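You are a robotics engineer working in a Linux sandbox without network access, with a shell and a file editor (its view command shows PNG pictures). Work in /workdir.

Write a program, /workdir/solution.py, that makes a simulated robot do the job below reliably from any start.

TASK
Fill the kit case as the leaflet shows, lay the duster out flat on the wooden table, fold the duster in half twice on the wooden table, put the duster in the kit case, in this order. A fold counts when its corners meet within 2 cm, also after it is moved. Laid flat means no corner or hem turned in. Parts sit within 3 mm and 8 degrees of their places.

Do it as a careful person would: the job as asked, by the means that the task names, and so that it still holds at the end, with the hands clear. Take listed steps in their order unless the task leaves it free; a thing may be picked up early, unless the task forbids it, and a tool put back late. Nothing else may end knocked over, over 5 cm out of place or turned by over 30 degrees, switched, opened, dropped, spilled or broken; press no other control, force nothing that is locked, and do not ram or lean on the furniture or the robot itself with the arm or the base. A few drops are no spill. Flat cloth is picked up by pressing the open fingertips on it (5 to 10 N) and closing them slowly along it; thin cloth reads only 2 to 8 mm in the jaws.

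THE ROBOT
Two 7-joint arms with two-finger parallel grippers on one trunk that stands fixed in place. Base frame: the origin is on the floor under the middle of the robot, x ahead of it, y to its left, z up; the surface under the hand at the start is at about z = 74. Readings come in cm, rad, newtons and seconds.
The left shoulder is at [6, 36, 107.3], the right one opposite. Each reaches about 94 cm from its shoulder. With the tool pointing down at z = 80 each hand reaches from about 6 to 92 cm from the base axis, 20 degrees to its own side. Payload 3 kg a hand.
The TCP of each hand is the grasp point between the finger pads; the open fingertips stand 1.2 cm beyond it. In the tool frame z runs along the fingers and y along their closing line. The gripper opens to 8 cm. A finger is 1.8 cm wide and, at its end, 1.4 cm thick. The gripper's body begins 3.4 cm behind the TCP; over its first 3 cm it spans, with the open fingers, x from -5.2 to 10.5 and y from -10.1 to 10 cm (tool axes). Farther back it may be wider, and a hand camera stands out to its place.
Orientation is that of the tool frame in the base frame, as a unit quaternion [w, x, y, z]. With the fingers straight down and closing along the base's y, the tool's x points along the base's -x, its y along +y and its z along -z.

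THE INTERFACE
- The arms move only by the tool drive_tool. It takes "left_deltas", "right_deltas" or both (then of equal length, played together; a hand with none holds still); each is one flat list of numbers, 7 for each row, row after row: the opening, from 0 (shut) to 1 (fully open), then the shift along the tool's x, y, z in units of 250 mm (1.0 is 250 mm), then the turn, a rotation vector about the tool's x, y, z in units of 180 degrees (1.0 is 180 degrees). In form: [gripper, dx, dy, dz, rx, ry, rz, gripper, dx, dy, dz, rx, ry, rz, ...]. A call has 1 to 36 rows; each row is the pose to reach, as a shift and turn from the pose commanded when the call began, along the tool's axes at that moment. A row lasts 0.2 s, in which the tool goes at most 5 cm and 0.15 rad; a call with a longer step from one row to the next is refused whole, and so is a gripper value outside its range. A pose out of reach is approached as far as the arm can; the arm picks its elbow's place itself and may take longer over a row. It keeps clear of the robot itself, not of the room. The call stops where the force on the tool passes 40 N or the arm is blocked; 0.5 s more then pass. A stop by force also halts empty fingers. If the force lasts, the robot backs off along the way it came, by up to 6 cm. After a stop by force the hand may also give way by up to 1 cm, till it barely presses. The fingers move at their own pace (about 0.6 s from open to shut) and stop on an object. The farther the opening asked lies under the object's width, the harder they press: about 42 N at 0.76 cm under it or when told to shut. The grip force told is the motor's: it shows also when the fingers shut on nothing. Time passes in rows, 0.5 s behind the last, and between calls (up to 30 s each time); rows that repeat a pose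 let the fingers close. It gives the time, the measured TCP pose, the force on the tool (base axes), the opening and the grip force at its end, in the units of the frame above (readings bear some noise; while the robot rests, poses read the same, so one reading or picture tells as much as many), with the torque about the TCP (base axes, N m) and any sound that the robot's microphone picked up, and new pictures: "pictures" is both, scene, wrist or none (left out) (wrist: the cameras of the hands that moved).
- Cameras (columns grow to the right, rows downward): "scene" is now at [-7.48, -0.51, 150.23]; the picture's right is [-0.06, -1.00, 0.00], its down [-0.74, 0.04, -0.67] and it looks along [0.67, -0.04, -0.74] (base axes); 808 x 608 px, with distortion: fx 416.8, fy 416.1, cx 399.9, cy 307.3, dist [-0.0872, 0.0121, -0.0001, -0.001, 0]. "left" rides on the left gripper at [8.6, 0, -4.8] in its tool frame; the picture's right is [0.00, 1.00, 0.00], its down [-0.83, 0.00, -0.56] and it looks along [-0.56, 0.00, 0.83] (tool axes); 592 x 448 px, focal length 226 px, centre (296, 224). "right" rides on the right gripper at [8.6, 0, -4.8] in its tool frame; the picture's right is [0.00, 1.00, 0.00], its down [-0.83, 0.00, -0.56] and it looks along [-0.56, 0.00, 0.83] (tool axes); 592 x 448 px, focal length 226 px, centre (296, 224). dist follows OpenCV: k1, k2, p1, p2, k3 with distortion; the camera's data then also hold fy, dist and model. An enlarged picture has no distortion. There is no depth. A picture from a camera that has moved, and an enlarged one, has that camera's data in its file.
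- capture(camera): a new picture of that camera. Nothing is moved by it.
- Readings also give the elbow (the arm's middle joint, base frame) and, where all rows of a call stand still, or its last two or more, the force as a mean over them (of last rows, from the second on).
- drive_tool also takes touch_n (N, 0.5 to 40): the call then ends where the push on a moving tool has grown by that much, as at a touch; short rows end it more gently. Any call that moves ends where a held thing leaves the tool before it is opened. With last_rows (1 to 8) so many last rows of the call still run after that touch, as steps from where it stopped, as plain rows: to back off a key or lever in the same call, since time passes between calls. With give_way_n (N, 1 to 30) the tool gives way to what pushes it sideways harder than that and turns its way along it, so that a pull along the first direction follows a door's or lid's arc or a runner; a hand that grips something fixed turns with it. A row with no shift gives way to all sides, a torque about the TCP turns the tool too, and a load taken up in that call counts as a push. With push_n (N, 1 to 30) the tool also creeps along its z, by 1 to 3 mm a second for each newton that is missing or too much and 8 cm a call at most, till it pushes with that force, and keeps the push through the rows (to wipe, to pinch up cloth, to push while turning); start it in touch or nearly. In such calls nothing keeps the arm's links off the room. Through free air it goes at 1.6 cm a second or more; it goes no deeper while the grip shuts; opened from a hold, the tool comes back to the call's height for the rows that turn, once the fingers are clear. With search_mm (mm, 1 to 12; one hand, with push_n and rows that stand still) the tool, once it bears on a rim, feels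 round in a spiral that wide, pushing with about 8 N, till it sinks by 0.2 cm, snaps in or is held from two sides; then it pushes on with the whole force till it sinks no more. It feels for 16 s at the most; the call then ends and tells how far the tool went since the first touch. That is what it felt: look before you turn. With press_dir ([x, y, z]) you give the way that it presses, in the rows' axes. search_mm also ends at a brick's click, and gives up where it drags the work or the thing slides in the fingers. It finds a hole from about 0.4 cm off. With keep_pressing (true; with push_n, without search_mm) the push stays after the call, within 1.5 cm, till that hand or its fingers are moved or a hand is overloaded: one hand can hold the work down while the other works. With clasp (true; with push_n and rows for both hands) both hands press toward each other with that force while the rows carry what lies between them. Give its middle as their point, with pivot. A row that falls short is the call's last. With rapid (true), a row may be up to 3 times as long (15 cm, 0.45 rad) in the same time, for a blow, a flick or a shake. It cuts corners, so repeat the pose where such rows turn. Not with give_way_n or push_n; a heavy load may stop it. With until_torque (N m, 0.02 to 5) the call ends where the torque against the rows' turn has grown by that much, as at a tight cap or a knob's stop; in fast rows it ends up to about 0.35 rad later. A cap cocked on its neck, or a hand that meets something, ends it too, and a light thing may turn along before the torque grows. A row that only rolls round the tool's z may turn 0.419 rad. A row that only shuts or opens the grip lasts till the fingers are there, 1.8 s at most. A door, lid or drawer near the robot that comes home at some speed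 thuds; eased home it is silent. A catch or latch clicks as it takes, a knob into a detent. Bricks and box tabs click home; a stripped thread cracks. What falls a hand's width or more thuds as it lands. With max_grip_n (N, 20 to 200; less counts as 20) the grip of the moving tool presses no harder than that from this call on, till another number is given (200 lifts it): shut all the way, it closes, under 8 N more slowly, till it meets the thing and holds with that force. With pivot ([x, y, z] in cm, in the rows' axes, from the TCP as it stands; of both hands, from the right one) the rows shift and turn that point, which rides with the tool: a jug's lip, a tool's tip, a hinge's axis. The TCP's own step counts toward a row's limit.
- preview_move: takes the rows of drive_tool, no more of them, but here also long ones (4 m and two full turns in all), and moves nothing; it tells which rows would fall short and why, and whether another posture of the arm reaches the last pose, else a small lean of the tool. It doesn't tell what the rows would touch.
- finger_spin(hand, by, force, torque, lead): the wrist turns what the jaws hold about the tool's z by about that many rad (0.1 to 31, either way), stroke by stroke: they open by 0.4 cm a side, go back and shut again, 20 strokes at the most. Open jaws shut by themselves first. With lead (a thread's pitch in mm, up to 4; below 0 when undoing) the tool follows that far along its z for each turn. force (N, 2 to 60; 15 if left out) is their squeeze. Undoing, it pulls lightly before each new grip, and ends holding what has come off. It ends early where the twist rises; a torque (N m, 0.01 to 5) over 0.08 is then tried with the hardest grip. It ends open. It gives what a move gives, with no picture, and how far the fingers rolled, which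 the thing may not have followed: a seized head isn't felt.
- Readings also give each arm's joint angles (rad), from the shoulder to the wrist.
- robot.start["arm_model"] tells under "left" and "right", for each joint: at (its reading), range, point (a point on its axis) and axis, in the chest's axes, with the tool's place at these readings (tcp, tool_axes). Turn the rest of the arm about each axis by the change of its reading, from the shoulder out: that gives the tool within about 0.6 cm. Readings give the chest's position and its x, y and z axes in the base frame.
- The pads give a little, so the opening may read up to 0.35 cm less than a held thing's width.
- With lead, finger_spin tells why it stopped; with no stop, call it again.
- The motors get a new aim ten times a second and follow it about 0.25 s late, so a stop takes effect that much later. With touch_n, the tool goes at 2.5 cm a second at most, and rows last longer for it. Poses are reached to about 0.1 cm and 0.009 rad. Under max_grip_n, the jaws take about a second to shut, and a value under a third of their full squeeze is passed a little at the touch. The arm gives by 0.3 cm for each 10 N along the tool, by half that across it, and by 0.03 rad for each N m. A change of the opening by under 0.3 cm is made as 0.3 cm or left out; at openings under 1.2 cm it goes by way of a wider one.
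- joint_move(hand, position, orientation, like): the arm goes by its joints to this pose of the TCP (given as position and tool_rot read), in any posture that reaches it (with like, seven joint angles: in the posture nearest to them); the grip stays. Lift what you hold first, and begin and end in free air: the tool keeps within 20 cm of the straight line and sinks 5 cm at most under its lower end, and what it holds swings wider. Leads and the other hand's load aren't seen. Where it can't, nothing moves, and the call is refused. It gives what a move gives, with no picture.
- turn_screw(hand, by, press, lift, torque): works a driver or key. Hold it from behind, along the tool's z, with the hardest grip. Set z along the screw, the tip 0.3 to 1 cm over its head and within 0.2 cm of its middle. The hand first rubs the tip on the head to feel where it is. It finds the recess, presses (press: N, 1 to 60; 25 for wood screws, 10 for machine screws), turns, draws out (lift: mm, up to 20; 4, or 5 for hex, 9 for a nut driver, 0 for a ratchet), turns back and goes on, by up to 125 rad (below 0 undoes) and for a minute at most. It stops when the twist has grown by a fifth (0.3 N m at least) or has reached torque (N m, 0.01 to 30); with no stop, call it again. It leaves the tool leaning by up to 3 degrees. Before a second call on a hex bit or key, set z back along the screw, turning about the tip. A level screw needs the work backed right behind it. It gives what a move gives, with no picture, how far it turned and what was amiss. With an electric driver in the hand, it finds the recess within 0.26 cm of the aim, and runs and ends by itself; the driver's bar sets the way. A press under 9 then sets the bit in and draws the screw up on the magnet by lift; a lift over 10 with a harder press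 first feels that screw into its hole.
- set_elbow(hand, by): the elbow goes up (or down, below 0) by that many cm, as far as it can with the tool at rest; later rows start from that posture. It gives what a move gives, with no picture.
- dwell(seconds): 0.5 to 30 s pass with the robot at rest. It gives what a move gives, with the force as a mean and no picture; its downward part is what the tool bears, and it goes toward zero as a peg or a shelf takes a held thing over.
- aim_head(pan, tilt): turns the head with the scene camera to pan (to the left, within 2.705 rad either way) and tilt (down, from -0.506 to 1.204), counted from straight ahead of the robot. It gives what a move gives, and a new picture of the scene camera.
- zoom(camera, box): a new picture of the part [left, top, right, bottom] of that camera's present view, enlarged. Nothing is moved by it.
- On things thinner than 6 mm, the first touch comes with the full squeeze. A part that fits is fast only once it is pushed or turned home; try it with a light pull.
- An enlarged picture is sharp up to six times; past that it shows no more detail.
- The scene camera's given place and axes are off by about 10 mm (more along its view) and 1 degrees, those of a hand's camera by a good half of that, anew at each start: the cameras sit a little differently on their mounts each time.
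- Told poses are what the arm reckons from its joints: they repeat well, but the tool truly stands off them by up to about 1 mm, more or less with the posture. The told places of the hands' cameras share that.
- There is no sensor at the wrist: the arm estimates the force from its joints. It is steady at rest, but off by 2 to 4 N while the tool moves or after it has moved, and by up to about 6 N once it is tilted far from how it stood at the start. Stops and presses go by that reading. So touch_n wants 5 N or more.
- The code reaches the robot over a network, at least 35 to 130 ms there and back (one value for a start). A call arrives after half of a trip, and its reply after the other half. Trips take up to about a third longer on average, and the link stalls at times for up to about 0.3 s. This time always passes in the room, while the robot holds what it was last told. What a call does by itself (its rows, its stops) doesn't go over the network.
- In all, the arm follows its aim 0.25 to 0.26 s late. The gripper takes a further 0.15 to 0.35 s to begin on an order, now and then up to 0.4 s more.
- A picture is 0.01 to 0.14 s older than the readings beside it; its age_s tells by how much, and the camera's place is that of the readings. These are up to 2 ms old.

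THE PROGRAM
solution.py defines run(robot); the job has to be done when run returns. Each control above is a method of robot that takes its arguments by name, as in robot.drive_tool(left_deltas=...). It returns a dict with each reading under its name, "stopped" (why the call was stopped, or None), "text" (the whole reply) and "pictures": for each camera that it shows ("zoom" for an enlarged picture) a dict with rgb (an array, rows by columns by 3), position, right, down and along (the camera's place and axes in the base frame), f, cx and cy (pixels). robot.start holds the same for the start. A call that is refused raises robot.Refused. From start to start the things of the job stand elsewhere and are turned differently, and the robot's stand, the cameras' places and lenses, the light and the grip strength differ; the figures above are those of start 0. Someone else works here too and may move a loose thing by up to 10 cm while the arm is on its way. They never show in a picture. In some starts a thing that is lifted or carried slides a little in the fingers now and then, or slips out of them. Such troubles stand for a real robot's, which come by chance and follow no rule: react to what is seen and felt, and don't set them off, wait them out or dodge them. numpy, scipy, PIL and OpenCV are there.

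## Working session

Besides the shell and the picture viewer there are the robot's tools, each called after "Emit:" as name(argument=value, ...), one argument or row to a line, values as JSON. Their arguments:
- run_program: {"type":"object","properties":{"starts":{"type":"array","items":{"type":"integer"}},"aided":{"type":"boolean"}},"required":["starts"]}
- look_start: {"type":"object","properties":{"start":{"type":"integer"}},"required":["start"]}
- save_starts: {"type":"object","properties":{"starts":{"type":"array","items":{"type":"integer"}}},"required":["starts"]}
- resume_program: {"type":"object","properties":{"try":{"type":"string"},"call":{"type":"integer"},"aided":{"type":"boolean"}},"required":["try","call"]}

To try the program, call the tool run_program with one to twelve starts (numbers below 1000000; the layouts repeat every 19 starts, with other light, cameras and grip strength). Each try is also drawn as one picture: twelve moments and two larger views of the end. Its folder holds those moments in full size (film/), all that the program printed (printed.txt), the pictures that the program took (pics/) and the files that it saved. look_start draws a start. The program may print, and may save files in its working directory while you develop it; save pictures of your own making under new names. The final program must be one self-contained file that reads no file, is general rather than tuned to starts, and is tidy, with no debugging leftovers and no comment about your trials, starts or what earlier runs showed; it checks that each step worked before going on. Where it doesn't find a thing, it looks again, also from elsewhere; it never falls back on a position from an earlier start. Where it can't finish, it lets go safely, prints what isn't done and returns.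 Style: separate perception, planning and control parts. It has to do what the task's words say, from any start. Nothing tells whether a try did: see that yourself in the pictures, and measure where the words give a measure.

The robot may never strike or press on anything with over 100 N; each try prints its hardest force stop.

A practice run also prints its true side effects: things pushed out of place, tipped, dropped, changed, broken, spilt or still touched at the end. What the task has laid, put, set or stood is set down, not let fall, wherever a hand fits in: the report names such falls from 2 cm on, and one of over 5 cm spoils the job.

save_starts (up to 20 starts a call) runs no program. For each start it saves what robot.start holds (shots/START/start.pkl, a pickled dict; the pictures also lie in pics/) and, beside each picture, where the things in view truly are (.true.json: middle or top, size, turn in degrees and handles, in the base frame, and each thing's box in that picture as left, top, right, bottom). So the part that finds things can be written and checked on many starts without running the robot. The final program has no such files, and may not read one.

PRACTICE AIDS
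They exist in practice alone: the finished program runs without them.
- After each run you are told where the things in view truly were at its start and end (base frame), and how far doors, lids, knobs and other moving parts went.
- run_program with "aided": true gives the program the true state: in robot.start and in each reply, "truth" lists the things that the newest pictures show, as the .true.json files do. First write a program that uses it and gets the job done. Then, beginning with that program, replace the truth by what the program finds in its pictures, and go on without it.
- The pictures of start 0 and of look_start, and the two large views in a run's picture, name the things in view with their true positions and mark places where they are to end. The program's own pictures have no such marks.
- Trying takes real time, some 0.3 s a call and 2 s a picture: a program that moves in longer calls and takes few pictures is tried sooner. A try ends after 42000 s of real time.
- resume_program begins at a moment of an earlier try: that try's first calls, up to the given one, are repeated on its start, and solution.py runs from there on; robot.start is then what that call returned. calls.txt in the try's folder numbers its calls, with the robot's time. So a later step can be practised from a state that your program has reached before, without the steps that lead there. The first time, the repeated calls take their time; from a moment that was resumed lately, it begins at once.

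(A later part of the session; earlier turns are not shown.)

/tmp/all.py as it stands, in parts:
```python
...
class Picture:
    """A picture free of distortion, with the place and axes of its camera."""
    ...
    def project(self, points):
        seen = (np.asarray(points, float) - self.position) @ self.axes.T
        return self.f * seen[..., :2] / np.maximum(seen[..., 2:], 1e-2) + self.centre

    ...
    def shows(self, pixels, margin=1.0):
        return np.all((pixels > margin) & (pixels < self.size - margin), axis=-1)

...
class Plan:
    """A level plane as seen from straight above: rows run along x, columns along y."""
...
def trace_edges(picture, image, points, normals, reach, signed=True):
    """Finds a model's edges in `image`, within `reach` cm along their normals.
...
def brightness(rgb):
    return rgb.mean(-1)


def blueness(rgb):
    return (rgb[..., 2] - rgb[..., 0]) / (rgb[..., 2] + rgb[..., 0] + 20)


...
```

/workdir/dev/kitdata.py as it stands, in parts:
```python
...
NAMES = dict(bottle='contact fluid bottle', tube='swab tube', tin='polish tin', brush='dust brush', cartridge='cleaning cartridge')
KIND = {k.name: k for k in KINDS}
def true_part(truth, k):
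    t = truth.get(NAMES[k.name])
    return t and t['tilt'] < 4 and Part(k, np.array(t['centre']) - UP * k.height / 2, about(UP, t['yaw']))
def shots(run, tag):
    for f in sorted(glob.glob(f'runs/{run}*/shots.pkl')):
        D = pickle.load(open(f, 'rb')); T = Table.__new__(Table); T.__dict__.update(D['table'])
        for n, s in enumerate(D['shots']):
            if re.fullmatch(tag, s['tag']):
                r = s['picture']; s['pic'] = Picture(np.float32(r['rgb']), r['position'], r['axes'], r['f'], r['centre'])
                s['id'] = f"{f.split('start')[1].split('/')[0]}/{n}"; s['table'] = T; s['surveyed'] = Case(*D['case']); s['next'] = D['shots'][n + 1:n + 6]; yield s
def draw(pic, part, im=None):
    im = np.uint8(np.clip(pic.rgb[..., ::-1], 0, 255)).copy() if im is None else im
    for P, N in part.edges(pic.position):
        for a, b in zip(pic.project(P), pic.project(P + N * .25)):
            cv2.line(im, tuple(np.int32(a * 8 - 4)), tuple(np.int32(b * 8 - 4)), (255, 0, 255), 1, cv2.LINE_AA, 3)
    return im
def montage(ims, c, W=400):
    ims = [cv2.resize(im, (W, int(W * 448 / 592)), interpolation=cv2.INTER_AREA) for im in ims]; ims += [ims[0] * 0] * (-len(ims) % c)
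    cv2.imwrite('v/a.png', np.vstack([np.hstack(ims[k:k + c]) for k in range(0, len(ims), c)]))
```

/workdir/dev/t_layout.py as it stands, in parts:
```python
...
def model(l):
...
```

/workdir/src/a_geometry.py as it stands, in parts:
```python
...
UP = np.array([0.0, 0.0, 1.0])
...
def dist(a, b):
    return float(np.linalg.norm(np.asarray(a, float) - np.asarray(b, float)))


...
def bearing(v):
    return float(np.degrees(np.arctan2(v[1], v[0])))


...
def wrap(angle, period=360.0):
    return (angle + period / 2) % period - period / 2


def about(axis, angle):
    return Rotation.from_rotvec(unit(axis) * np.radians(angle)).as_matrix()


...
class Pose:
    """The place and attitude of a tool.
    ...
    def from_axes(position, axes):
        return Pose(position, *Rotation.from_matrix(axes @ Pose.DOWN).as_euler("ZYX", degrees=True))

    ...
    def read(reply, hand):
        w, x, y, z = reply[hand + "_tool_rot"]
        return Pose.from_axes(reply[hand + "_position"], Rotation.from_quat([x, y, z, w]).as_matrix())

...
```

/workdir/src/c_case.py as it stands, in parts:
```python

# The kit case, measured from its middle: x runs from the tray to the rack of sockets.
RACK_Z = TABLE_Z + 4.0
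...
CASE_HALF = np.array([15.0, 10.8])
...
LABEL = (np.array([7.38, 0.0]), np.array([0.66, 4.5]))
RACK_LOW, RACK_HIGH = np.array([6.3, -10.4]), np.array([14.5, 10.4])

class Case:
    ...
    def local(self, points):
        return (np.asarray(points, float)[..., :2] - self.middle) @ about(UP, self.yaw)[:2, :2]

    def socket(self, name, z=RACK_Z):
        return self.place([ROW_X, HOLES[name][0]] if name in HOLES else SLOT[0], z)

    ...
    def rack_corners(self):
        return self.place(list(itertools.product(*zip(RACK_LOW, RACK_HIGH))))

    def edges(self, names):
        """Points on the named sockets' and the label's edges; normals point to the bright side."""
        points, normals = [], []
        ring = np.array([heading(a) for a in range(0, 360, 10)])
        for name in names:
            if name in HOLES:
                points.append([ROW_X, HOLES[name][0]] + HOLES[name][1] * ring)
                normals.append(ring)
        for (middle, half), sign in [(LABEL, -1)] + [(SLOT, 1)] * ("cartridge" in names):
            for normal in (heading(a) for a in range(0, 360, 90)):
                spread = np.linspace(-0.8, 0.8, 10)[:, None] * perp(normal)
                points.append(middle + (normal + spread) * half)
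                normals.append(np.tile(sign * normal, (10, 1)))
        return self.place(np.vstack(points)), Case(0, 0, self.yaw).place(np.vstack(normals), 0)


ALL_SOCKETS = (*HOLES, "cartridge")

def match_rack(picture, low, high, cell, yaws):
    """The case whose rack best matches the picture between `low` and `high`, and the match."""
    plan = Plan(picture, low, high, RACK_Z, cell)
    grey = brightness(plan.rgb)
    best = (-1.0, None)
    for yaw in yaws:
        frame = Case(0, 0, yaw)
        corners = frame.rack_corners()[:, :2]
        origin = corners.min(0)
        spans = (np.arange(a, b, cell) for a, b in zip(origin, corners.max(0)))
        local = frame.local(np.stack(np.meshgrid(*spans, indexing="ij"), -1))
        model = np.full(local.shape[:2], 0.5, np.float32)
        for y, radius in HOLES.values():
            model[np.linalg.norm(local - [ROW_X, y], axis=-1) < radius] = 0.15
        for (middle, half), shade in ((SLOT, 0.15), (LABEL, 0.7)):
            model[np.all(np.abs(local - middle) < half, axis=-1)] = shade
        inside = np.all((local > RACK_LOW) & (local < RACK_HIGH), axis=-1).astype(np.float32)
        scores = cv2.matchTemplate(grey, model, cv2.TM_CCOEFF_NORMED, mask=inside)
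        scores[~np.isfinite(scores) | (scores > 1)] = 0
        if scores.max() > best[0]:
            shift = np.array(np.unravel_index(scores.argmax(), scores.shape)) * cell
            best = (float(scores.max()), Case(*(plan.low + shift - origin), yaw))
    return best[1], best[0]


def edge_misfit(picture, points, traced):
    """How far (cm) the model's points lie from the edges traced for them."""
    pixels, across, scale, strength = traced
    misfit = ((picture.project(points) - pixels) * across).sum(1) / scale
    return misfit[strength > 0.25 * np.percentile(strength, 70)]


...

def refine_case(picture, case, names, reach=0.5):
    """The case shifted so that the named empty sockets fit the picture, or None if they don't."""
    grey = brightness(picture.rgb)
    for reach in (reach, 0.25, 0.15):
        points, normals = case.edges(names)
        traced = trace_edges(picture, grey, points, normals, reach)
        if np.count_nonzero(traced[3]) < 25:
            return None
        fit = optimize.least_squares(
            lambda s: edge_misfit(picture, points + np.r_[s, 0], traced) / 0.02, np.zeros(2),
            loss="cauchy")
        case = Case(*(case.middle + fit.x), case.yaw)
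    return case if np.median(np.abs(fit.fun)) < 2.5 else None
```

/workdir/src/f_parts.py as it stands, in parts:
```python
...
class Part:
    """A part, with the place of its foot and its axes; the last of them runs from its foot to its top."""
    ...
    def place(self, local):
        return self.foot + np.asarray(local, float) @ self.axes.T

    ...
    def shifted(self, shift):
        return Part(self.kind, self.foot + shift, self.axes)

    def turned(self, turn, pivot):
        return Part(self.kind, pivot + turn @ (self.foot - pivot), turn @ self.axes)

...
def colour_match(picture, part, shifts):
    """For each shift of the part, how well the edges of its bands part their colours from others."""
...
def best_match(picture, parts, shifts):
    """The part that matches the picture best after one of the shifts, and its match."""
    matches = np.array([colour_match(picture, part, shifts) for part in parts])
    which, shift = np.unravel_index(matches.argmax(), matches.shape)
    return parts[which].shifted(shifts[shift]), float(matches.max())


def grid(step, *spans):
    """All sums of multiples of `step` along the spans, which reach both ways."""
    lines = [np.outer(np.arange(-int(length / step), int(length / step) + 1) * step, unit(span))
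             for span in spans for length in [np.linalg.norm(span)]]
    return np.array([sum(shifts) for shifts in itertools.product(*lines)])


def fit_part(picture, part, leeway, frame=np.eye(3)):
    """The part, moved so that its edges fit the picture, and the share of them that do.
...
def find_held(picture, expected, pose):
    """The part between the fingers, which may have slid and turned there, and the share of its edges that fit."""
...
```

View /workdir/v/a.png

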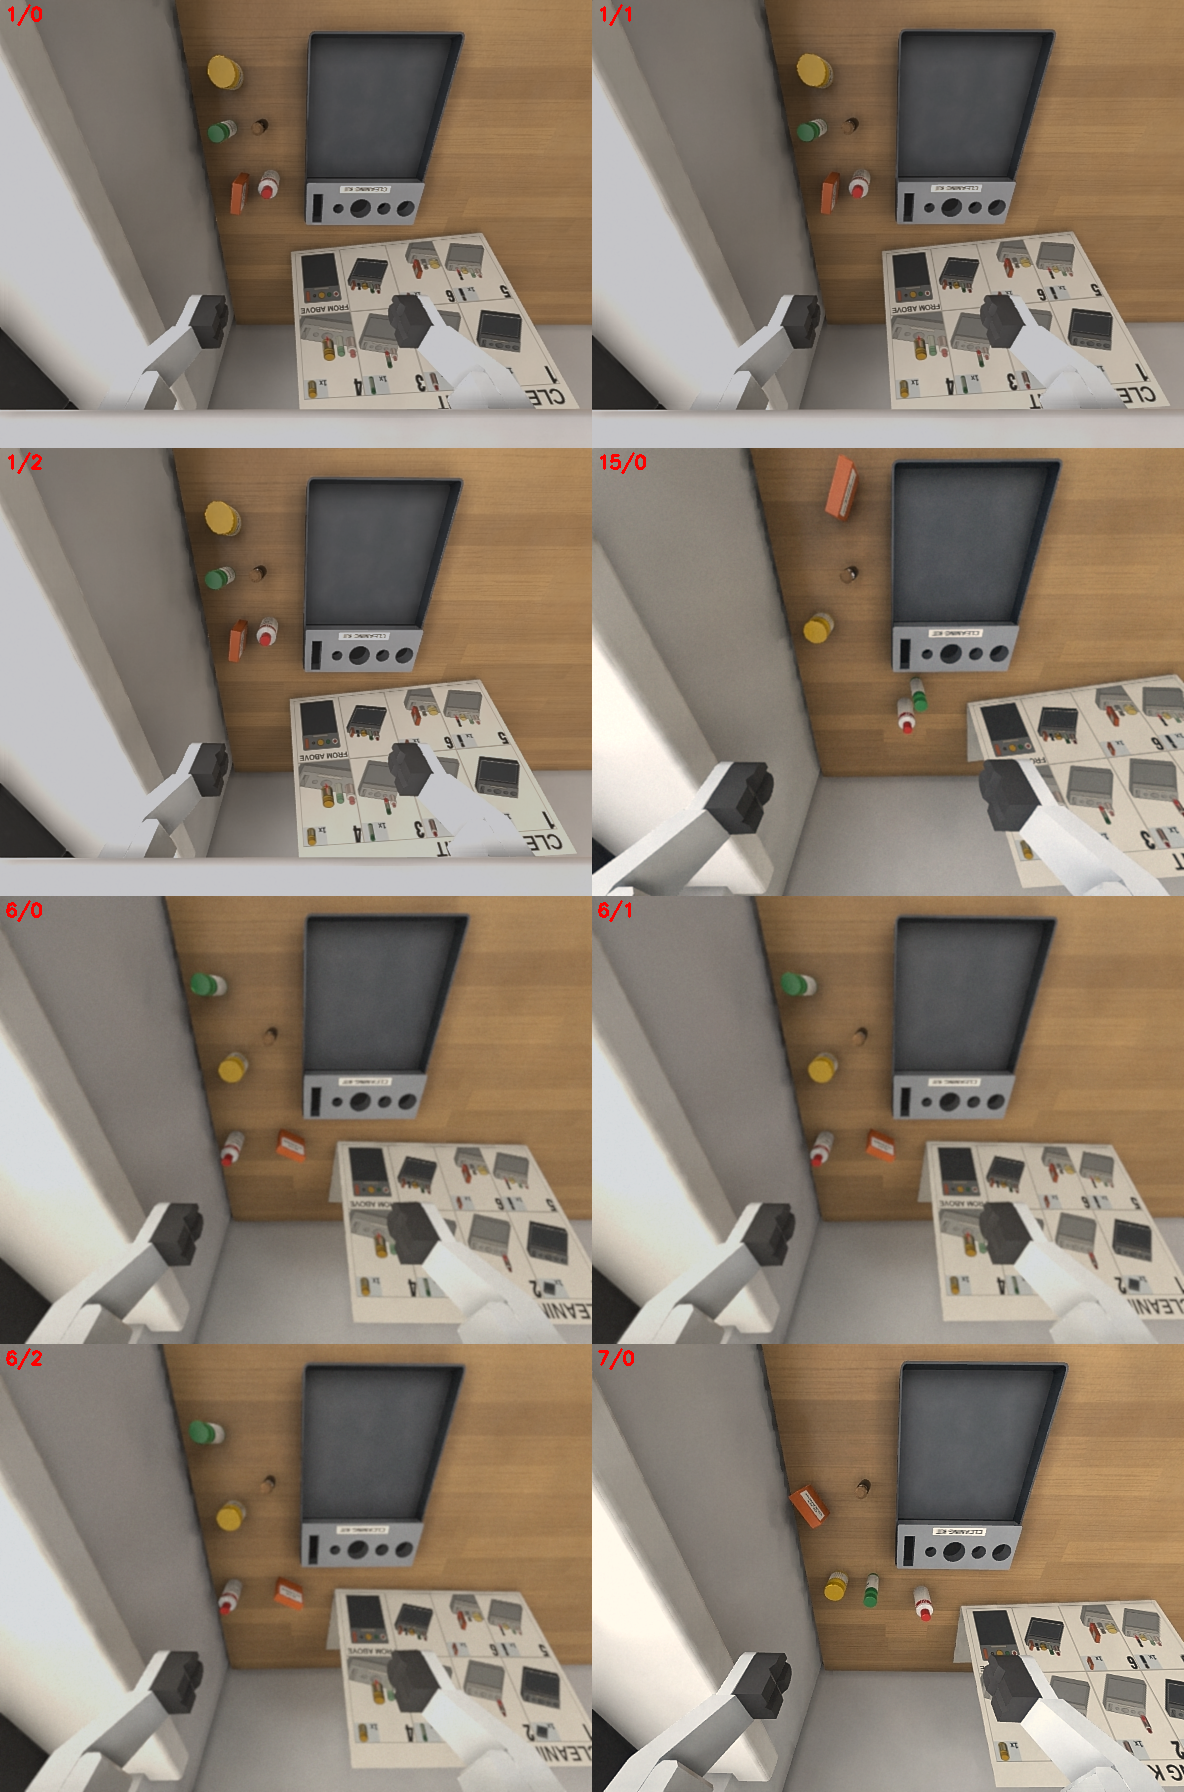

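```bash
cd /workdir && cat > dev/t_k4.py <<'EOF'
exec(open('dev/kitdata.py').read())
res = {}; ims = []
for s in shots('049', 'hover_z'):
    k = KIND[s['kind']]; p = true_part(s['truth'], k)
    if not p: continue
    pic = s['pic']; guess = p.shifted([.3, -.25, 0]).turned(about(UP, 0 if k.round else 6), p.foot)
    spins = [guess.turned(about(UP, a), guess.foot) for a in ((0,) if k.round else range(-12, 13, 4))]
    g, m = best_match(pic, spins, grid(0.2, (1.2, 0, 0), (0, 1.2, 0)))
    f, share = fit_part(pic, g, [0.5, 0.5, 0.01, 0.01, 0.01, 8])
    e = (f.foot - p.foot) @ s['pose'][1]
    res.setdefault(k.name, []).append((m, share, e[0], e[1], 0 if k.round else wrap(bearing(f.axes[:, 0]) - bearing(p.axes[:, 0]), 180)))
    if len(res[k.name]) < 3: ims.append(draw(pic, f))
for key, v in res.items(): print(key, len(v)); print(np.percentile(v, [0, 50, 100], axis=0))
montage(ims, 4, 340)
EOF
python3 dev/t_k4.py
```

```text
bottle 10
[[ 0.63  0.68 -0.15 -0.15  0.  ]
 [ 0.81  0.82 -0.06 -0.02  0.  ]
 [ 0.86  0.87 -0.02  0.08  0.  ]]
tube 12
[[ 0.84  0.84 -0.21 -0.18  0.  ]
 [ 0.9   0.88 -0.12 -0.01  0.  ]
 [ 0.93  0.93 -0.02  0.05  0.  ]]
tin 12
[[ 0.69  0.76 -0.11 -0.13  0.  ]
 [ 0.81  0.86  0.06 -0.    0.  ]
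 [ 0.84  0.97  0.18  0.18  0.  ]]
brush 13
[[ 0.66  0.71 -0.31 -0.14  0.  ]
 [ 0.72  0.79 -0.13 -0.06  0.  ]
 [ 0.82  0.9   0.04  0.12  0.  ]]
cartridge 12
[[ 0.71  0.79 -0.29 -0.16 -1.41]
 [ 0.84  0.91 -0.11 -0.02  0.  ]
 [ 0.93  1.   -0.02  0.02  1.13]]
```

View /workdir/v/a.png

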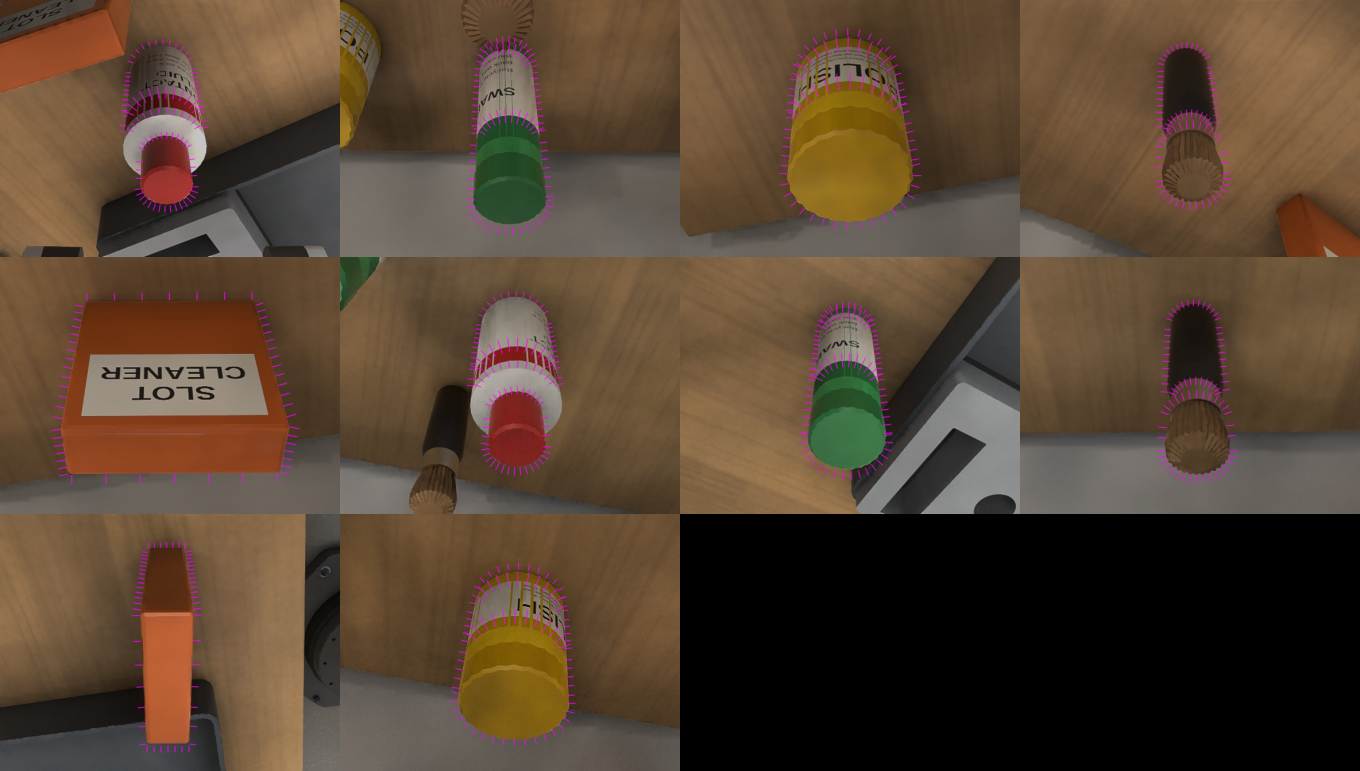

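```bash
cd /workdir && cat > dev/t_k5.py <<'EOF'
exec(open('dev/kitdata.py').read())
res = {}; ims = []; last = None
for s in shots('049', 'held'):
    k = KIND[s['kind']]; t = s['truth'][NAMES[k.name]]; pic = s['next'][0]; r = pic['picture']; pic = Picture(np.float32(r['rgb']), r['position'], r['axes'], r['f'], r['centre'])
    pose = Pose.from_axes(*s['pose']); ex = Part(k, *s['expect'])
    if s['width'] < .5: continue
    t0 = time.time(); f, share = find_held(pic, ex, pose); m = colour_match(pic, f, np.zeros((1, 3)))[0]
    e = (f.middle - t['centre']) @ pose.axes; e0 = (ex.middle - t['centre']) @ pose.axes
    row = (m, share, *e, *e0, f.tilt, t['tilt'], 0 if k.round else wrap(bearing(f.axes[:, 0]) - t['yaw'], 180), 0 if k.round else wrap(bearing(ex.axes[:, 0]) - t['yaw'], 180))
    res.setdefault(k.name, []).append(row)
    if len(res[k.name]) < 3: ims.append(draw(pic, f))
for key, v in res.items(): print(key, len(v)); print(np.array(v) if key == 'cartridge' else np.percentile(v, [0, 50, 100], axis=0))
print(time.time() - t0)
montage(ims, 4, 340)
EOF
python3 dev/t_k5.py
```

```text
bottle 10
[[ 0.47  0.67 -0.8  -0.28  0.09 -0.09 -0.17 -0.02  1.46  0.    0.    0.  ]
 [ 0.64  0.75 -0.36 -0.07  0.15 -0.   -0.05 -0.    3.51  0.    0.    0.  ]
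 [ 0.84  0.83 -0.19  0.06  0.8   0.11  0.06  0.07  6.62  5.    0.    0.  ]]
tube 10
[[ 0.61  0.81 -0.35 -0.16 -0.25 -0.03 -0.12 -1.62  0.38  0.    0.    0.  ]
 [ 0.68  0.91 -0.23 -0.05  0.16  0.03 -0.02  0.02  1.03  1.    0.    0.  ]
 [ 0.78  0.96  0.03  0.18  0.21  0.19  0.08  0.07  1.66  1.    0.    0.  ]]
tin 9
[[ 0.47  0.59 -0.46 -0.18 -0.08 -0.04 -0.14 -0.07  2.52  0.    0.    0.  ]
 [ 0.6   0.89 -0.08 -0.03  0.17  0.08 -0.02 -0.01  3.71  0.    0.    0.  ]
 [ 0.76  0.96  0.06  0.07  0.68  0.15  0.03  0.06 18.75  0.    0.    0.  ]]
brush 8
[[ 0.71  0.7  -0.52 -0.12 -0.14 -0.06 -0.12 -0.05  0.91  0.    0.    0.  ]
 [ 0.76  0.8  -0.22 -0.02  0.15 -0.01 -0.01 -0.05  2.79  0.    0.    0.  ]
 [ 0.81  0.96 -0.02  0.07  0.4   0.08  0.14  0.08  5.4   1.    0.    0.  ]]
cartridge 10
[[ 0.92  0.73 -0.13 -0.01  0.65 -0.05 -0.   -0.04 10.37  0.   -1.62 -0.12]
 [ 0.73  0.84 -0.29 -0.03  0.51 -0.14  0.   -0.08  5.86  0.    0.37  0.48]
 [ 0.74  0.66 -0.22 -0.07  0.91  0.04 -0.03 -0.04 10.3   0.    2.16  0.16]
 [ 0.69  0.66 -0.4  -0.04  1.03 -0.07 -0.07 -0.01 10.74  0.    2.17  0.45]
 [ 0.76  0.66 -0.2   0.15  0.87  0.02  0.01 -0.02 12.77  0.    2.46  0.18]
 [ 0.88  0.7  -0.19 -0.05  0.78  0.03 -0.04 -0.05 10.22  0.   -2.58  0.02]
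 [ 0.88  0.8  -0.04 -0.12  0.62  0.04 -0.09  0.06  7.35  0.    0.49  0.01]
 [ 0.49  0.98  0.03  0.1   0.14  0.2   0.07 -0.01  1.1   0.   -0.36 -0.63]
 [ 0.82  1.   -0.19  0.07  0.06 -0.03  0.06  0.01  0.94  0.   -0.67 -0.07]
 [ 0.88  0.73 -0.22  0.01  0.56  0.01 -0.07  0.04  6.68  0.   -2.52 -0.51]]
0.08040618896484375
```

View /workdir/v/a.png

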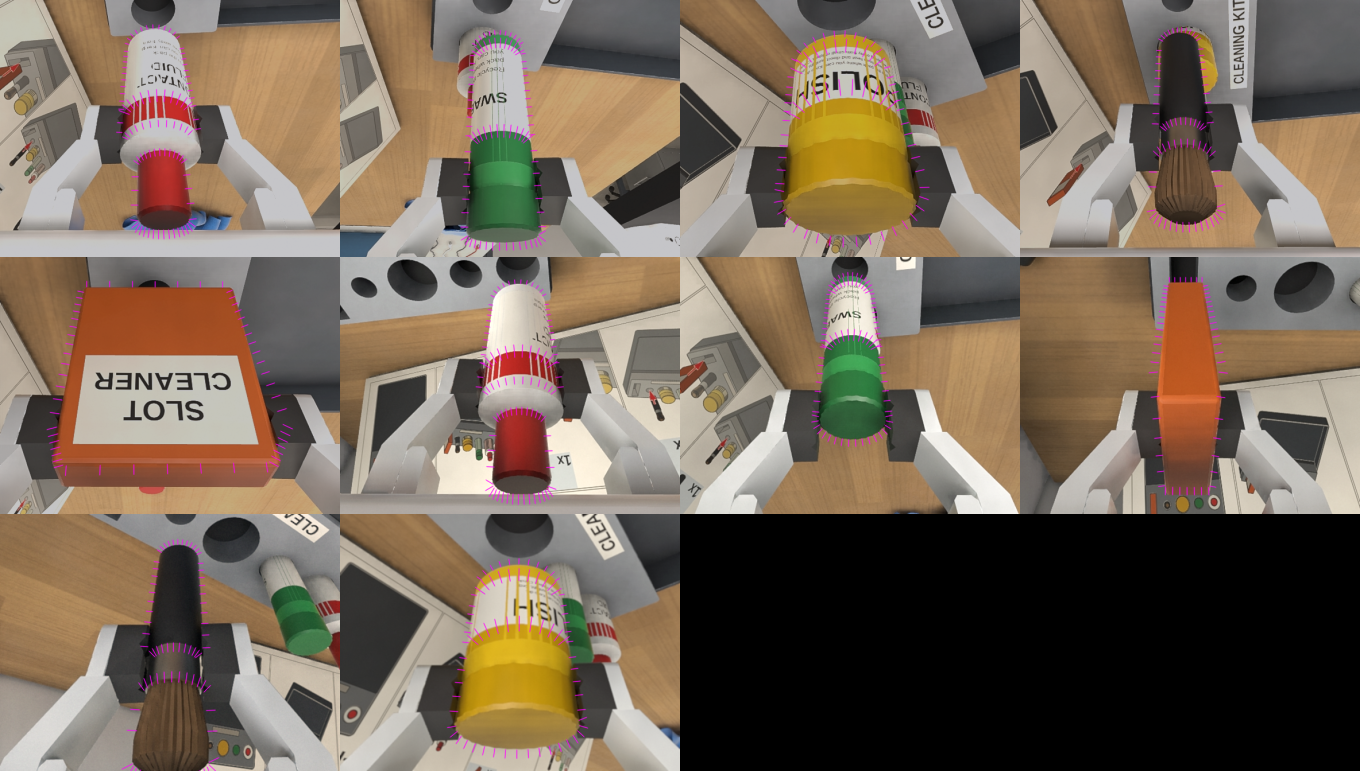

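```bash
cd /workdir && cat > dev/t_k6.py <<'EOF'
exec(open('dev/kitdata.py').read())
seen = set(); res = {}; front = []
for s in shots('049', 'over'):
    t = s['truth']['kit case']; pic = s['pic']; case = s['surveyed']; st = s['id'].split('/')[0]
    if st not in seen:
        seen.add(st); print(st, 'right err', round(s['table'].right - (case.middle[1] - 29.5), 2), 'front err', round(s['table'].front - (case.middle[0] - 20), 2), end=' | ')
        grey = brightness(pic.rgb); P = case.place([[6.3, y] for y in np.linspace(-9, 9, 19)]); N = np.tile([1., 0, 0], (19, 1))
        tr = trace_edges(pic, grey, P, N, .6); front.append(np.median(edge_misfit(pic, P, tr)))
    corners = case.rack_corners()[:, :2]; t0 = time.time()
    c, m = match_rack(pic, corners.min(0) - 12, corners.max(0) + 12, 0.2, [case.yaw - 4, case.yaw, case.yaw + 4])
    n = sum(s['truth'][v]['centre'][2] - KIND[k].height / 2 > 74.5 for k, v in NAMES.items())
    res.setdefault(n, []).append((m, dist(c.middle, t['centre'][:2])))
print(); print(np.round(front, 2), time.time() - t0, t)
for key, v in sorted(res.items()): print(key, len(v), *np.percentile(v, [0, 50, 100], axis=0).T)
EOF
python3 dev/t_k6.py; grep -h "^CASE\|^DOWN cart\|^SEARCH" runs/049_start1/log.txt runs/049_start16/log.txt | cut -c1-330
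```

```text
1 right err 0.39 front err 0.18 | 10 right err 0.16 front err 0.03 | 14 right err 0.26 front err -0.07 | 15 right err 0.35 front err 0.01 | 16 right err -0.23 front err 0.16 | 18 right err 0.57 front err 0.42 | 2 right err 0.3 front err 0.08 | 3 right err -0.1 front err 0.06 | 5 right err 0.38 front err 0.11 | 6 right err 0.24 front err 0.01 | 7 right err 0.18 front err 0.08 | 9 right err 0.28 front err -0.01 | 
[ 0.1   0.13  0.08  0.08 -0.02  0.01  0.17  0.01  0.08  0.18  0.1   0.06] 0.02377009391784668 {'name': 'kit case', 'centre': [60.3, -33.5, 76.0], 'size': [21.6, 30.0, 4.0], 'yaw': -91.0, 'tilt': 0, 'foot_top_z': [74.0, 78.0]}
0 23 [0.09 0.93 0.94] [ 0.02  0.11 13.47]
1 22 [0.07 0.77 0.82] [ 0.02  0.25 15.38]
2 30 [0.09 0.67 0.71] [ 0.05  0.21 12.58]
3 20 [0.09 0.54 0.68] [ 0.05  0.27 16.94]
4 9 [0.45 0.53 0.53] [0.11 0.26 0.54]
5 4 [0.42 0.42 0.44] [1.87 1.91 2.4 ]
CASE [-0.01 -0.03] [ 55.01 -43.92] [55.0, -44.0, 76.0]
CASE [ 0.03 -0.02] [ 55.06 -43.91] [55.0, -44.0, 76.0]
CASE [-0.   -0.03] [ 55.02 -43.92] [55.0, -44.0, 76.0]
CASE [-0.01 -0.04] [ 55.01 -43.93] [55.0, -44.0, 76.0]
CASE [ 0.05 -0.02] [ 55.07 -43.91] [55.0, -44.0, 76.0]
DOWN cartridge [ 66.3  -52.36  77.76] [0.3 0.  0.2] [-0.04 -0.05  2.76]
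SEARCH [ 65.97 -52.71  77.18] time: 222.6 left_position: [34.15, 42.07, 112.19] left_tool_rot: [-0.003, 0.0, 1.0, 0.002] left_ft_force: [-0.1, -0.5, -0.2] left_mean force: [0.25, -0.64, 0.31] left_ft_torque: [0.03, 0.04, 0.02] left_gripper_width: 7.99 left_gripper_force: 0.1 left_joint angles: [-0.471, -0.904, 0.206, 2.683, 0.16
CASE [-0.09  0.1 ] [ 60.05 -28.78] [60.0, -29.0, 76.0]
CASE [0.01 0.14] [ 60.15 -28.74] [60.1, -28.9, 76.0]
SEARCH [ 71.26 -24.69  75.4 ] time: 94.7 left_position: [34.09, 42.11, 111.8] left_tool_rot: [0.001, 0.002, 1.0, -0.002] left_ft_force: [-0.9, 0.2, -0.2] left_mean force: [-0.9, 0.47, 0.17] left_ft_torque: [-0.04, -0.04, -0.03] left_gripper_width: 7.99 left_gripper_force: 0.1 left_joint angles: [-0.536, -0.918, 0.251, 2.695, 0.2
CASE [0.04 0.18] [ 60.18 -28.7 ] [60.1, -28.9, 76.0]
CASE [0.16 0.21] [ 60.3  -28.66] [60.1, -28.8, 76.0]
SEARCH [ 71.47 -33.3   75.34] time: 165.4 left_position: [34.07, 42.11, 111.81] left_tool_rot: [0.001, 0.002, 1.0, -0.002] left_ft_force: [-1.1, -0.2, 0.6] left_mean force: [-1.2, 0.22, 0.77] left_ft_torque: [0.05, -0.15, 0.02] left_gripper_width: 7.99 left_gripper_force: 0.0 left_joint angles: [-0.532, -0.918, 0.25, 2.695, 0.20
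CASE [0.2  0.23] [ 60.34 -28.64] [60.2, -28.7, 76.0]
DOWN cartridge [ 71.45 -37.18  77.76] [-0.9  0.8  1.3] [-0.01 -0.01  2.76]
SEARCH [ 70.93 -37.92  77.16] time: 212.5 left_position: [34.07, 42.1, 111.81] left_tool_rot: [0.001, 0.002, 1.0, -0.002] left_ft_force: [0.3, -0.5, 0.3] left_mean force: [0.04, -0.36, 0.69] left_ft_torque: [0.17, 0.01, -0.01] left_gripper_width: 7.99 left_gripper_force: 0.1 left_joint angles: [-0.531, -0.918, 0.25, 2.695, 0.204
```

```bash
cd /workdir && python3 - <<'EOF'
import re
p='src/c_case.py'; s=open(p).read()
s=s.replace('''def match_rack(picture, low, high, cell, yaws):
    """The case whose rack best matches the picture between `low` and `high`, and the match."""
    plan = Plan(picture, low, high, RACK_Z, cell)
    grey = brightness(plan.rgb)
    best = (-1.0, None)
    for yaw in yaws:
        frame = Case(0, 0, yaw)
        corners = frame.rack_corners()[:, :2]
''','''def match_rack(picture, low, high, cell, yaws, empty=ALL_SOCKETS):
    """The case whose rack best matches the picture between `low` and `high`, and the match."""
    plan = Plan(picture, low, high, RACK_Z, cell)
    grey = brightness(plan.rgb)
    best = (-1.0, None)
    for yaw in yaws:
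        frame = Case(0, 0, yaw)
        corners = frame.place(list(itertools.product((3.0, RACK_HIGH[0]), (-12.5, 12.5))))[:, :2]
''')
s=s.replace('''        inside = np.all((local > RACK_LOW) & (local < RACK_HIGH), axis=-1).astype(np.float32)
        scores = cv2.matchTemplate(grey, model, cv2.TM_CCOEFF_NORMED, mask=inside)
''','''        model[(local[..., 0] < RACK_LOW[0]) & (np.abs(local[..., 1]) < CASE_HALF[1])] = 0.27
        known = (local[..., 0] > 3.0) & (local[..., 0] < RACK_HIGH[0]) & (np.abs(local[..., 1]) < 12.5)
        for name in set(ALL_SOCKETS) - set(empty):
            known &= np.any(np.abs(local - frame.local(frame.socket(name))) > [3.0, 2.2], axis=-1)
        scores = cv2.matchTemplate(grey, model, cv2.TM_CCOEFF_NORMED, mask=np.float32(known))
''')
s=s[:s.index('def refine_case')]+'''def refine_case(picture, case, empty):
    """The case moved so that its rack with the sockets that are `empty` fits the picture, or None."""
    grey, leeway = brightness(picture.rgb), np.array([1.0, 1.0, 1.0])
    for reach in (0.6, 0.3, 0.15):
        traced = trace_edges(picture, grey, *case.edges(empty), reach)
        if np.count_nonzero(traced[3]) < 25:
            return None

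        def moved(q):
            turned = Case(*case.middle, case.yaw + q[2])
            return Case(*(case.middle + q[:2] + (case.socket("tin") - turned.socket("tin"))[:2]), turned.yaw)

        fit = optimize.least_squares(
            lambda q: np.r_[edge_misfit(picture, moved(q).edges(empty)[0], traced) / (reach / 7), q / leeway],
            np.zeros(3), loss="cauchy")
        case = moved(fit.x)
    return case if np.median(np.abs(fit.fun)) < 2.5 else None
'''
s=s.replace('''        return self.place(np.vstack(points)), Case(0, 0, self.yaw).place(np.vstack(normals), 0)''','''        points.append(np.linspace((RACK_LOW[0], -9.0), (RACK_LOW[0], 9.0), 20))
        normals.append(np.tile([1.0, 0.0], (20, 1)))
        return self.place(np.vstack(points)), Case(0, 0, self.yaw).place(np.vstack(normals), 0)''')
s=s.replace('''"""Points on the named sockets' and the label's edges; normals point to the bright side."""''','''"""Points on the edges of the named sockets, the label and the rack; normals point to the bright side."""''')
open(p,'w').write(s)
EOF
cat > dev/t_k6.py <<'EOF'
exec(open('dev/kitdata.py').read())
res = {}; front = []
for s in shots('049', 'over|held'):
    t = s['truth']['kit case']; pic = s['pic']; case = s['surveyed']
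    empty = [k for k, v in NAMES.items() if not (s['truth'][v]['centre'][2] - KIND[k].height / 2 > 74.5 and s['truth'][v]['foot_top_z'][0] < 77.9)]
    if s['tag'] == 'over':
        if not pic.shows(pic.project(case.rack_corners())).all() or pic.position[2] < 105: continue
        corners = case.rack_corners()[:, :2]
        c, m = match_rack(pic, corners.min(0) - 14, corners.max(0) + 14, 0.2, [case.yaw - 4, case.yaw, case.yaw + 4], empty)
    else:
        r = s['next'][1]['picture']; pic = Picture(np.float32(r['rgb']), r['position'], r['axes'], r['f'], r['centre']); c, m = Case(*(np.array(t['centre'][:2]) + [.15, -.15]), t['yaw'] + 90.5), 0
        if s['width'] < .5: continue
    f = refine_case(pic, c, empty); T = Case(*t['centre'][:2], t['yaw'] + 90)
    if not f: print('NONE', s['id'], s['tag'], empty); continue
    if s['tag'] == 'held' and len(empty) > 2:
        P = f.place([[6.3, y] for y in np.linspace(-9, 9, 19)]); tr = trace_edges(pic, brightness(pic.rgb), P, np.tile([1., 0, 0], (19, 1)), .3)
        if np.count_nonzero(tr[3]) > 8: front.append(np.median(edge_misfit(pic, P, tr)))
    res.setdefault((s['tag'], len(empty)), []).append((m, dist(c.middle, t['centre'][:2]), dist(f.socket(empty[0] if empty else 'tin'), T.socket(empty[0] if empty else 'tin')), abs(f.yaw - T.yaw)))
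print(np.percentile(front, [10, 50, 90]))
for key, v in sorted(res.items()): print(key, len(v), *np.percentile(v, [0, 50, 100], axis=0).T)
EOF
python3 dev/t_k6.py; cat dev/t_cal.py
```

```text
NONE 3/17 held ['bottle', 'tin', 'brush', 'cartridge']
[0.05 0.07 0.08]
('held', 1) 5 [0. 0. 0.] [0.21 0.21 0.21] [0.04 0.08 1.18] [0.28 0.46 1.56]
('held', 2) 8 [0. 0. 0.] [0.21 0.21 0.21] [0.01 0.1  0.21] [0.   0.13 0.74]
('held', 3) 10 [0. 0. 0.] [0.21 0.21 0.21] [0.02 0.11 0.15] [0.03 0.19 0.61]
('held', 4) 11 [0. 0. 0.] [0.21 0.21 0.21] [0.02 0.09 0.13] [0.01 0.28 0.63]
('held', 5) 12 [0. 0. 0.] [0.21 0.21 0.21] [0.03 0.09 0.2 ] [0.01 0.17 0.65]
('over', 0) 4 [0.77 0.8  0.8 ] [0.05 1.67 1.89] [0.21 2.17 2.41] [0.33 0.54 0.99]
('over', 1) 9 [0.77 0.8  0.81] [0.08 0.25 0.35] [0.04 0.12 0.27] [0.04 0.43 0.6 ]
('over', 2) 13 [0.79 0.8  0.82] [0.08 0.21 0.38] [0.02 0.14 0.22] [0.01 0.38 1.2 ]
('over', 3) 20 [0.78 0.81 0.82] [0.08 0.16 0.29] [0.05 0.12 0.24] [0.   0.31 1.01]
('over', 4) 14 [0.8  0.81 0.82] [0.08 0.17 0.36] [0.05 0.1  0.24] [0.02 0.35 0.66]
('over', 5) 19 [0.81 0.83 0.84] [0.08 0.13 0.34] [0.05 0.12 0.32] [0.04 0.14 0.65]
import pickle, glob, time
exec(''.join(open(f).read() for f in sorted(glob.glob('src/[abc]_*.py'))))
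np.set_printoptions(precision=3, suppress=True, linewidth=200)
M = {}
for f in sorted(glob.glob('runs/007*/data.pkl')):
    D = pickle.load(open(f, 'rb')); c = np.array([D['txy'][0] - 15, D['txy'][1] - 27.5])
    t = time.time()
    g, sc = match_rack(Picture.read(D['first_right']), (35, -75), (100, 0), .25, range(-30, 31, 5))
    V = [(p, trace_rack(p, g)) for p in (Picture.read(D[n + '_z']) for n in ('r0', 'r1', 'r2', 'r3'))]
    mr, case, e = calibrate(V, g)
    V = [(p, trace_rack(p, g)) for p in (Picture.read(D[n + '_z']) for n in ('l0', 'l1', 'l2'))]
    ml, _, e2 = calibrate(V, case, True)
    print(f[9:16], 'first', g.middle - c, g.yaw, round(sc, 2), 'case', case.middle - c, round(case.yaw, 2), mr[:3], round(e, 3), ml[:3], round(e2, 3), round(time.time() - t, 1))
    M[f] = (mr, ml, case.middle)
pickle.dump(M, open('dev/mounts.pkl', 'wb'))
D = pickle.load(open('runs/007_start0/data.pkl', 'rb')); mr = M['runs/007_start0/data.pkl'][0]
# views flattened onto candidate wall planes
rows = []
for dy in (0, 2, 4, 6):
    r = []
    for n in ('first_right', 'p0', 'p1', 'p2'):
        p = Picture.read(D[n]).remounted(mr)
        Z, X = np.meshgrid(np.arange(115, 60, -.25), np.arange(120, 20, -.25), indexing='ij')
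        im = p.sample(p.project(np.stack([X, np.full_like(X, -62.5 - dy), Z], -1)))
        im = np.clip(im[..., ::-1] * 1.3, 0, 255).astype(np.uint8).copy()
        for z in range(70, 115, 10): cv2.putText(im, f'{z}-', (0, (115 - z) * 4 + 4), 0, .35, (0, 255, 255), 1)
        for x in range(30, 120, 10): cv2.putText(im, f'|{x}', ((120 - x) * 4 - 2, 215), 0, .35, (0, 255, 255), 1)
        r.append(im)
    rows.append(np.hstack(r))
cv2.imwrite('v/a.png', np.vstack(rows))
```

```bash
cd /workdir && sed -i 's/RACK_LOW, RACK_HIGH = np.array(\[6.3, -10.4\])/RACK_LOW, RACK_HIGH = np.array([6.23, -10.4])/' src/c_case.py && cat >> dev/t_k6.py <<'EOF'
EOF
python3 - <<'EOF'
s=open('/workdir/dev/t_k6.py').read()
s=s.replace("res = {}; front = []","res = {}; front = []; ims = []").replace("    res.setdefault((s['tag']","""    if dist(f.socket('tin'), T.socket('tin')) > .3 or (len(empty) == 1 and s['tag'] == 'held'):
        im = np.uint8(np.clip(pic.rgb[..., ::-1], 0, 255)).copy(); print(s['id'], s['tag'], f.middle, T.middle, t)
        for C, col in ((f, (255, 0, 255)), (T, (0, 255, 0))):
            for p in pic.project(C.edges(empty)[0]): cv2.circle(im, tuple(np.int32(p)), 1, col, -1)
        ims.append(im)
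    res.setdefault((s['tag']""")+"\nmontage(ims[:9], 3, 500)\n"
open('/workdir/dev/t_k6.py','w').write(s)
EOF
python3 dev/t_k6.py | head -12 | cut -c1-200; python3 dev/t_cal.py | cut -c1-170
```

```text
1/45 held [ 55.12 -43.81] [ 55. -44.] {'name': 'kit case', 'centre': [55.0, -44.0, 76.0], 'size': [21.6, 30.0, 4.0], 'yaw': -90.0, 'tilt': 0, 'foot_top_z': [74.0, 78.0]}
1/52 over [ 55.02 -41.75] [ 54.9 -44. ] {'name': 'kit case', 'centre': [54.9, -44.0, 76.0], 'size': [21.6, 30.0, 4.0], 'yaw': -92.0, 'tilt': 0, 'foot_top_z': [74.0, 78.0]}
16/44 held [ 60.38 -28.59] [ 60.2 -28.7] {'name': 'kit case', 'centre': [60.2, -28.7, 76.0], 'size': [21.6, 30.0, 4.0], 'yaw': -90.0, 'tilt': 0, 'foot_top_z': [74.0, 78.0]}
NONE 3/17 held ['bottle', 'tin', 'brush', 'cartridge']
5/36 held [ 50.28 -49.05] [ 50.  -48.9] {'name': 'kit case', 'centre': [50.0, -48.9, 76.0], 'size': [21.6, 30.0, 4.0], 'yaw': -90.0, 'tilt': 0, 'foot_top_z': [74.0, 78.0]}
6/45 held [ 60.08 -29.05] [ 60.1 -29. ] {'name': 'kit case', 'centre': [60.1, -29.0, 76.0], 'size': [21.6, 30.0, 4.0], 'yaw': -90.0, 'tilt': 0, 'foot_top_z': [74.0, 78.0]}
6/52 over [ 59.71 -27.24] [ 59.8 -29.4] {'name': 'kit case', 'centre': [59.8, -29.4, 76.0], 'size': [21.6, 30.0, 4.0], 'yaw': -90.0, 'tilt': 0, 'foot_top_z': [74.0, 78.0]}
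NONE 9/43 held ['cartridge']
9/51 held [ 59.92 -33.38] [ 59.9 -33.5] {'name': 'kit case', 'centre': [59.9, -33.5, 76.0], 'size': [21.6, 30.0, 4.0], 'yaw': -91.0, 'tilt': 0, 'foot_top_z': [74.0, 78.0]}
9/58 over [ 60.41 -31.25] [ 60.3 -33.5] {'name': 'kit case', 'centre': [60.3, -33.5, 76.0], 'size': [21.6, 30.0, 4.0], 'yaw': -91.0, 'tilt': 0, 'foot_top_z': [74.0, 78.0]}
[0.06 0.07 0.08]
('held', 1) 4 [0. 0. 0.] [0.21 0.21 0.21] [0.04 0.07 0.13] [0.08 0.49 0.9 ]
start0/ first [-1.25  0.  ] 0 0.81 case [-0.102 -0.042] 0.17 [0.567 0.378 0.087] 0.011 [ 0.153  0.319 -0.581] 0.011 0.7Traceback (most recent call last):
  File "/workdir/dev/t_cal.py", line 10, in <module>
    mr, case, e = calibrate(V, g)
                  ~~~~~~~~~^^^^^^
  File "<string>", line 345, in calibrate
    return func(*args, **kwargs)
    vector_fun = VectorFunction(
        fun_wrapped,
    ...<6 lines>...
        workers=workers
    )
    self._update_fun()
    ~~~~~~~~~~~~~~~~^^
    self.f = self.fun_wrapped(xp_copy(self.x))
             ~~~~~~~~~~~~~~~~^^^^^^^^^^^^^^^^^
    return np.atleast_1d(self.fun(x))
                         ~~~~~~~~^^^
    return self.f(x, *self.args, **self.kwargs)
           ~~~~~~^^^^^^^^^^^^^^^^^^^^^^^^^^^^^^
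  File "<string>", line 345, in <lambda>
  File "<string>", line 342, in misfits
  File "<string>", line 311, in edge_misfit
TypeError: cannot unpack non-iterable NoneType object
```

```bash
cd /workdir && python3 dev/t_k6.py > /dev/null; echo ok
```

```text
ok
```

View /workdir/v/a.png

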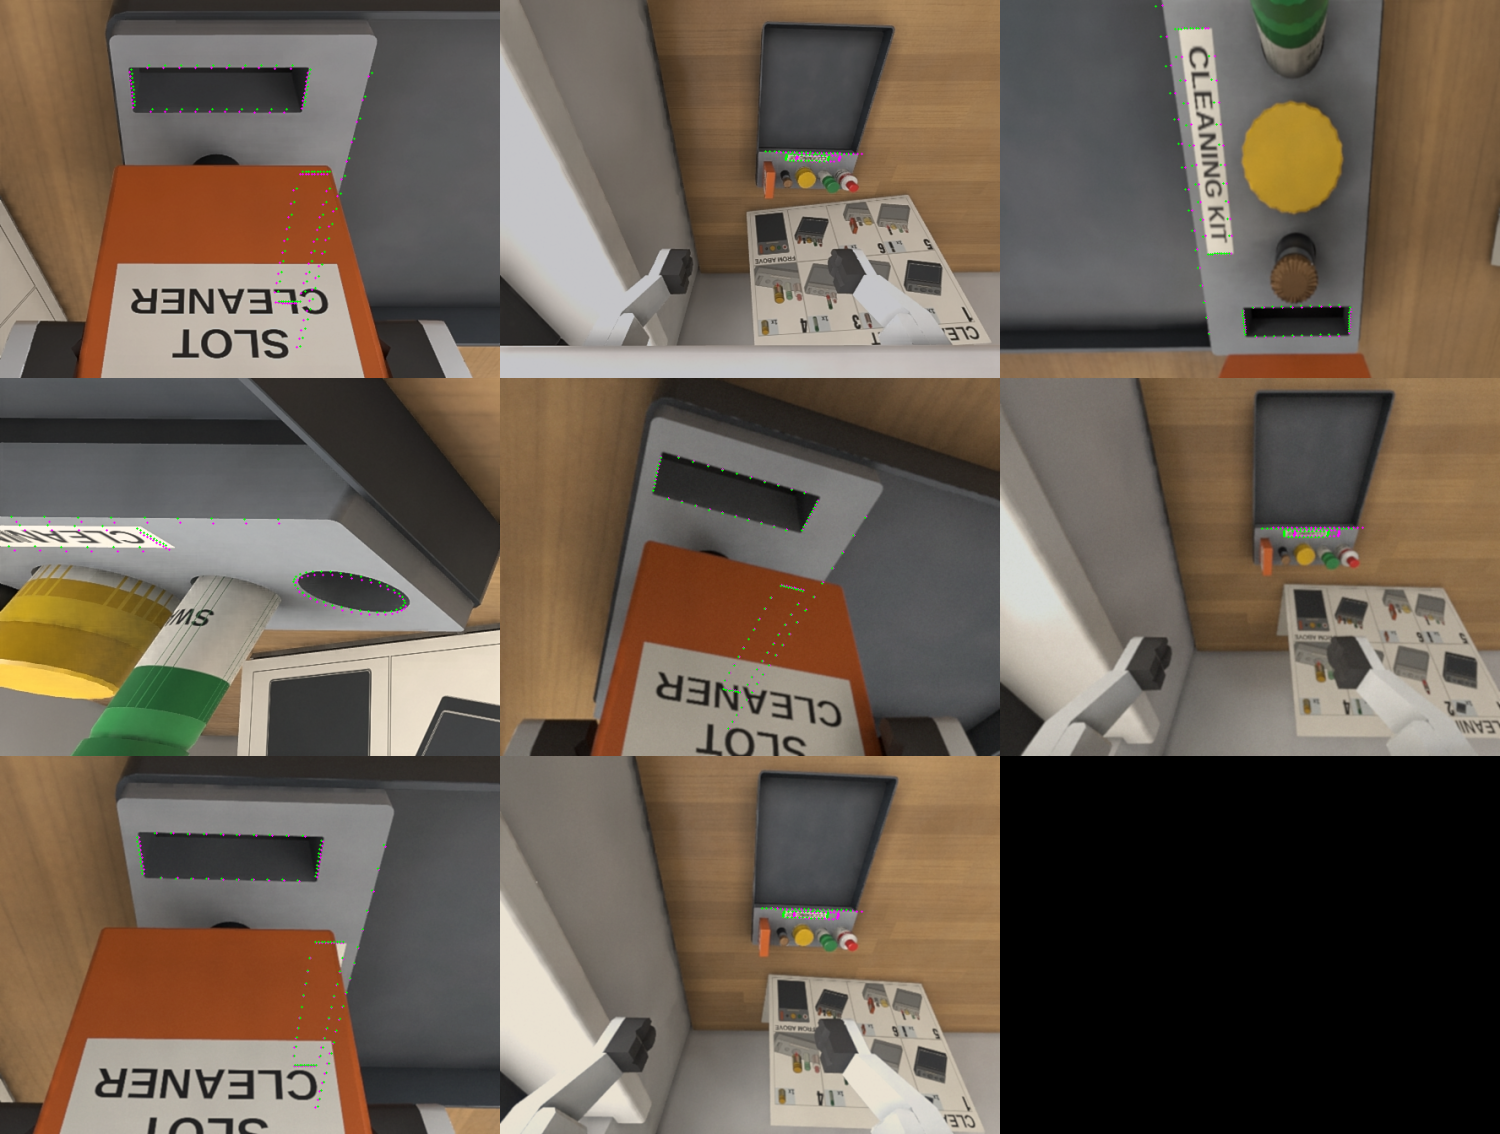

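```bash
cd /workdir && cat > dev/t_k7.py <<'EOF'
exec(open('dev/kitdata.py').read())
ims = []
for s in shots('049', 'over'):
    if s['id'] in ('1/52', '6/52'):
        c = s['surveyed'].middle; P = Plan(s['pic'], c + [-2, -18], c + [20, 18], RACK_Z, .06)
        ims.append(np.hstack([np.uint8(np.clip(brightness(P.rgb), 0, 255)), np.uint8(np.clip(blueness(P.rgb) * 300 + 150, 0, 255))]))
cv2.imwrite('v/a.png', np.vstack(ims))
EOF
python3 dev/t_k7.py
```

```text
(no output)
```

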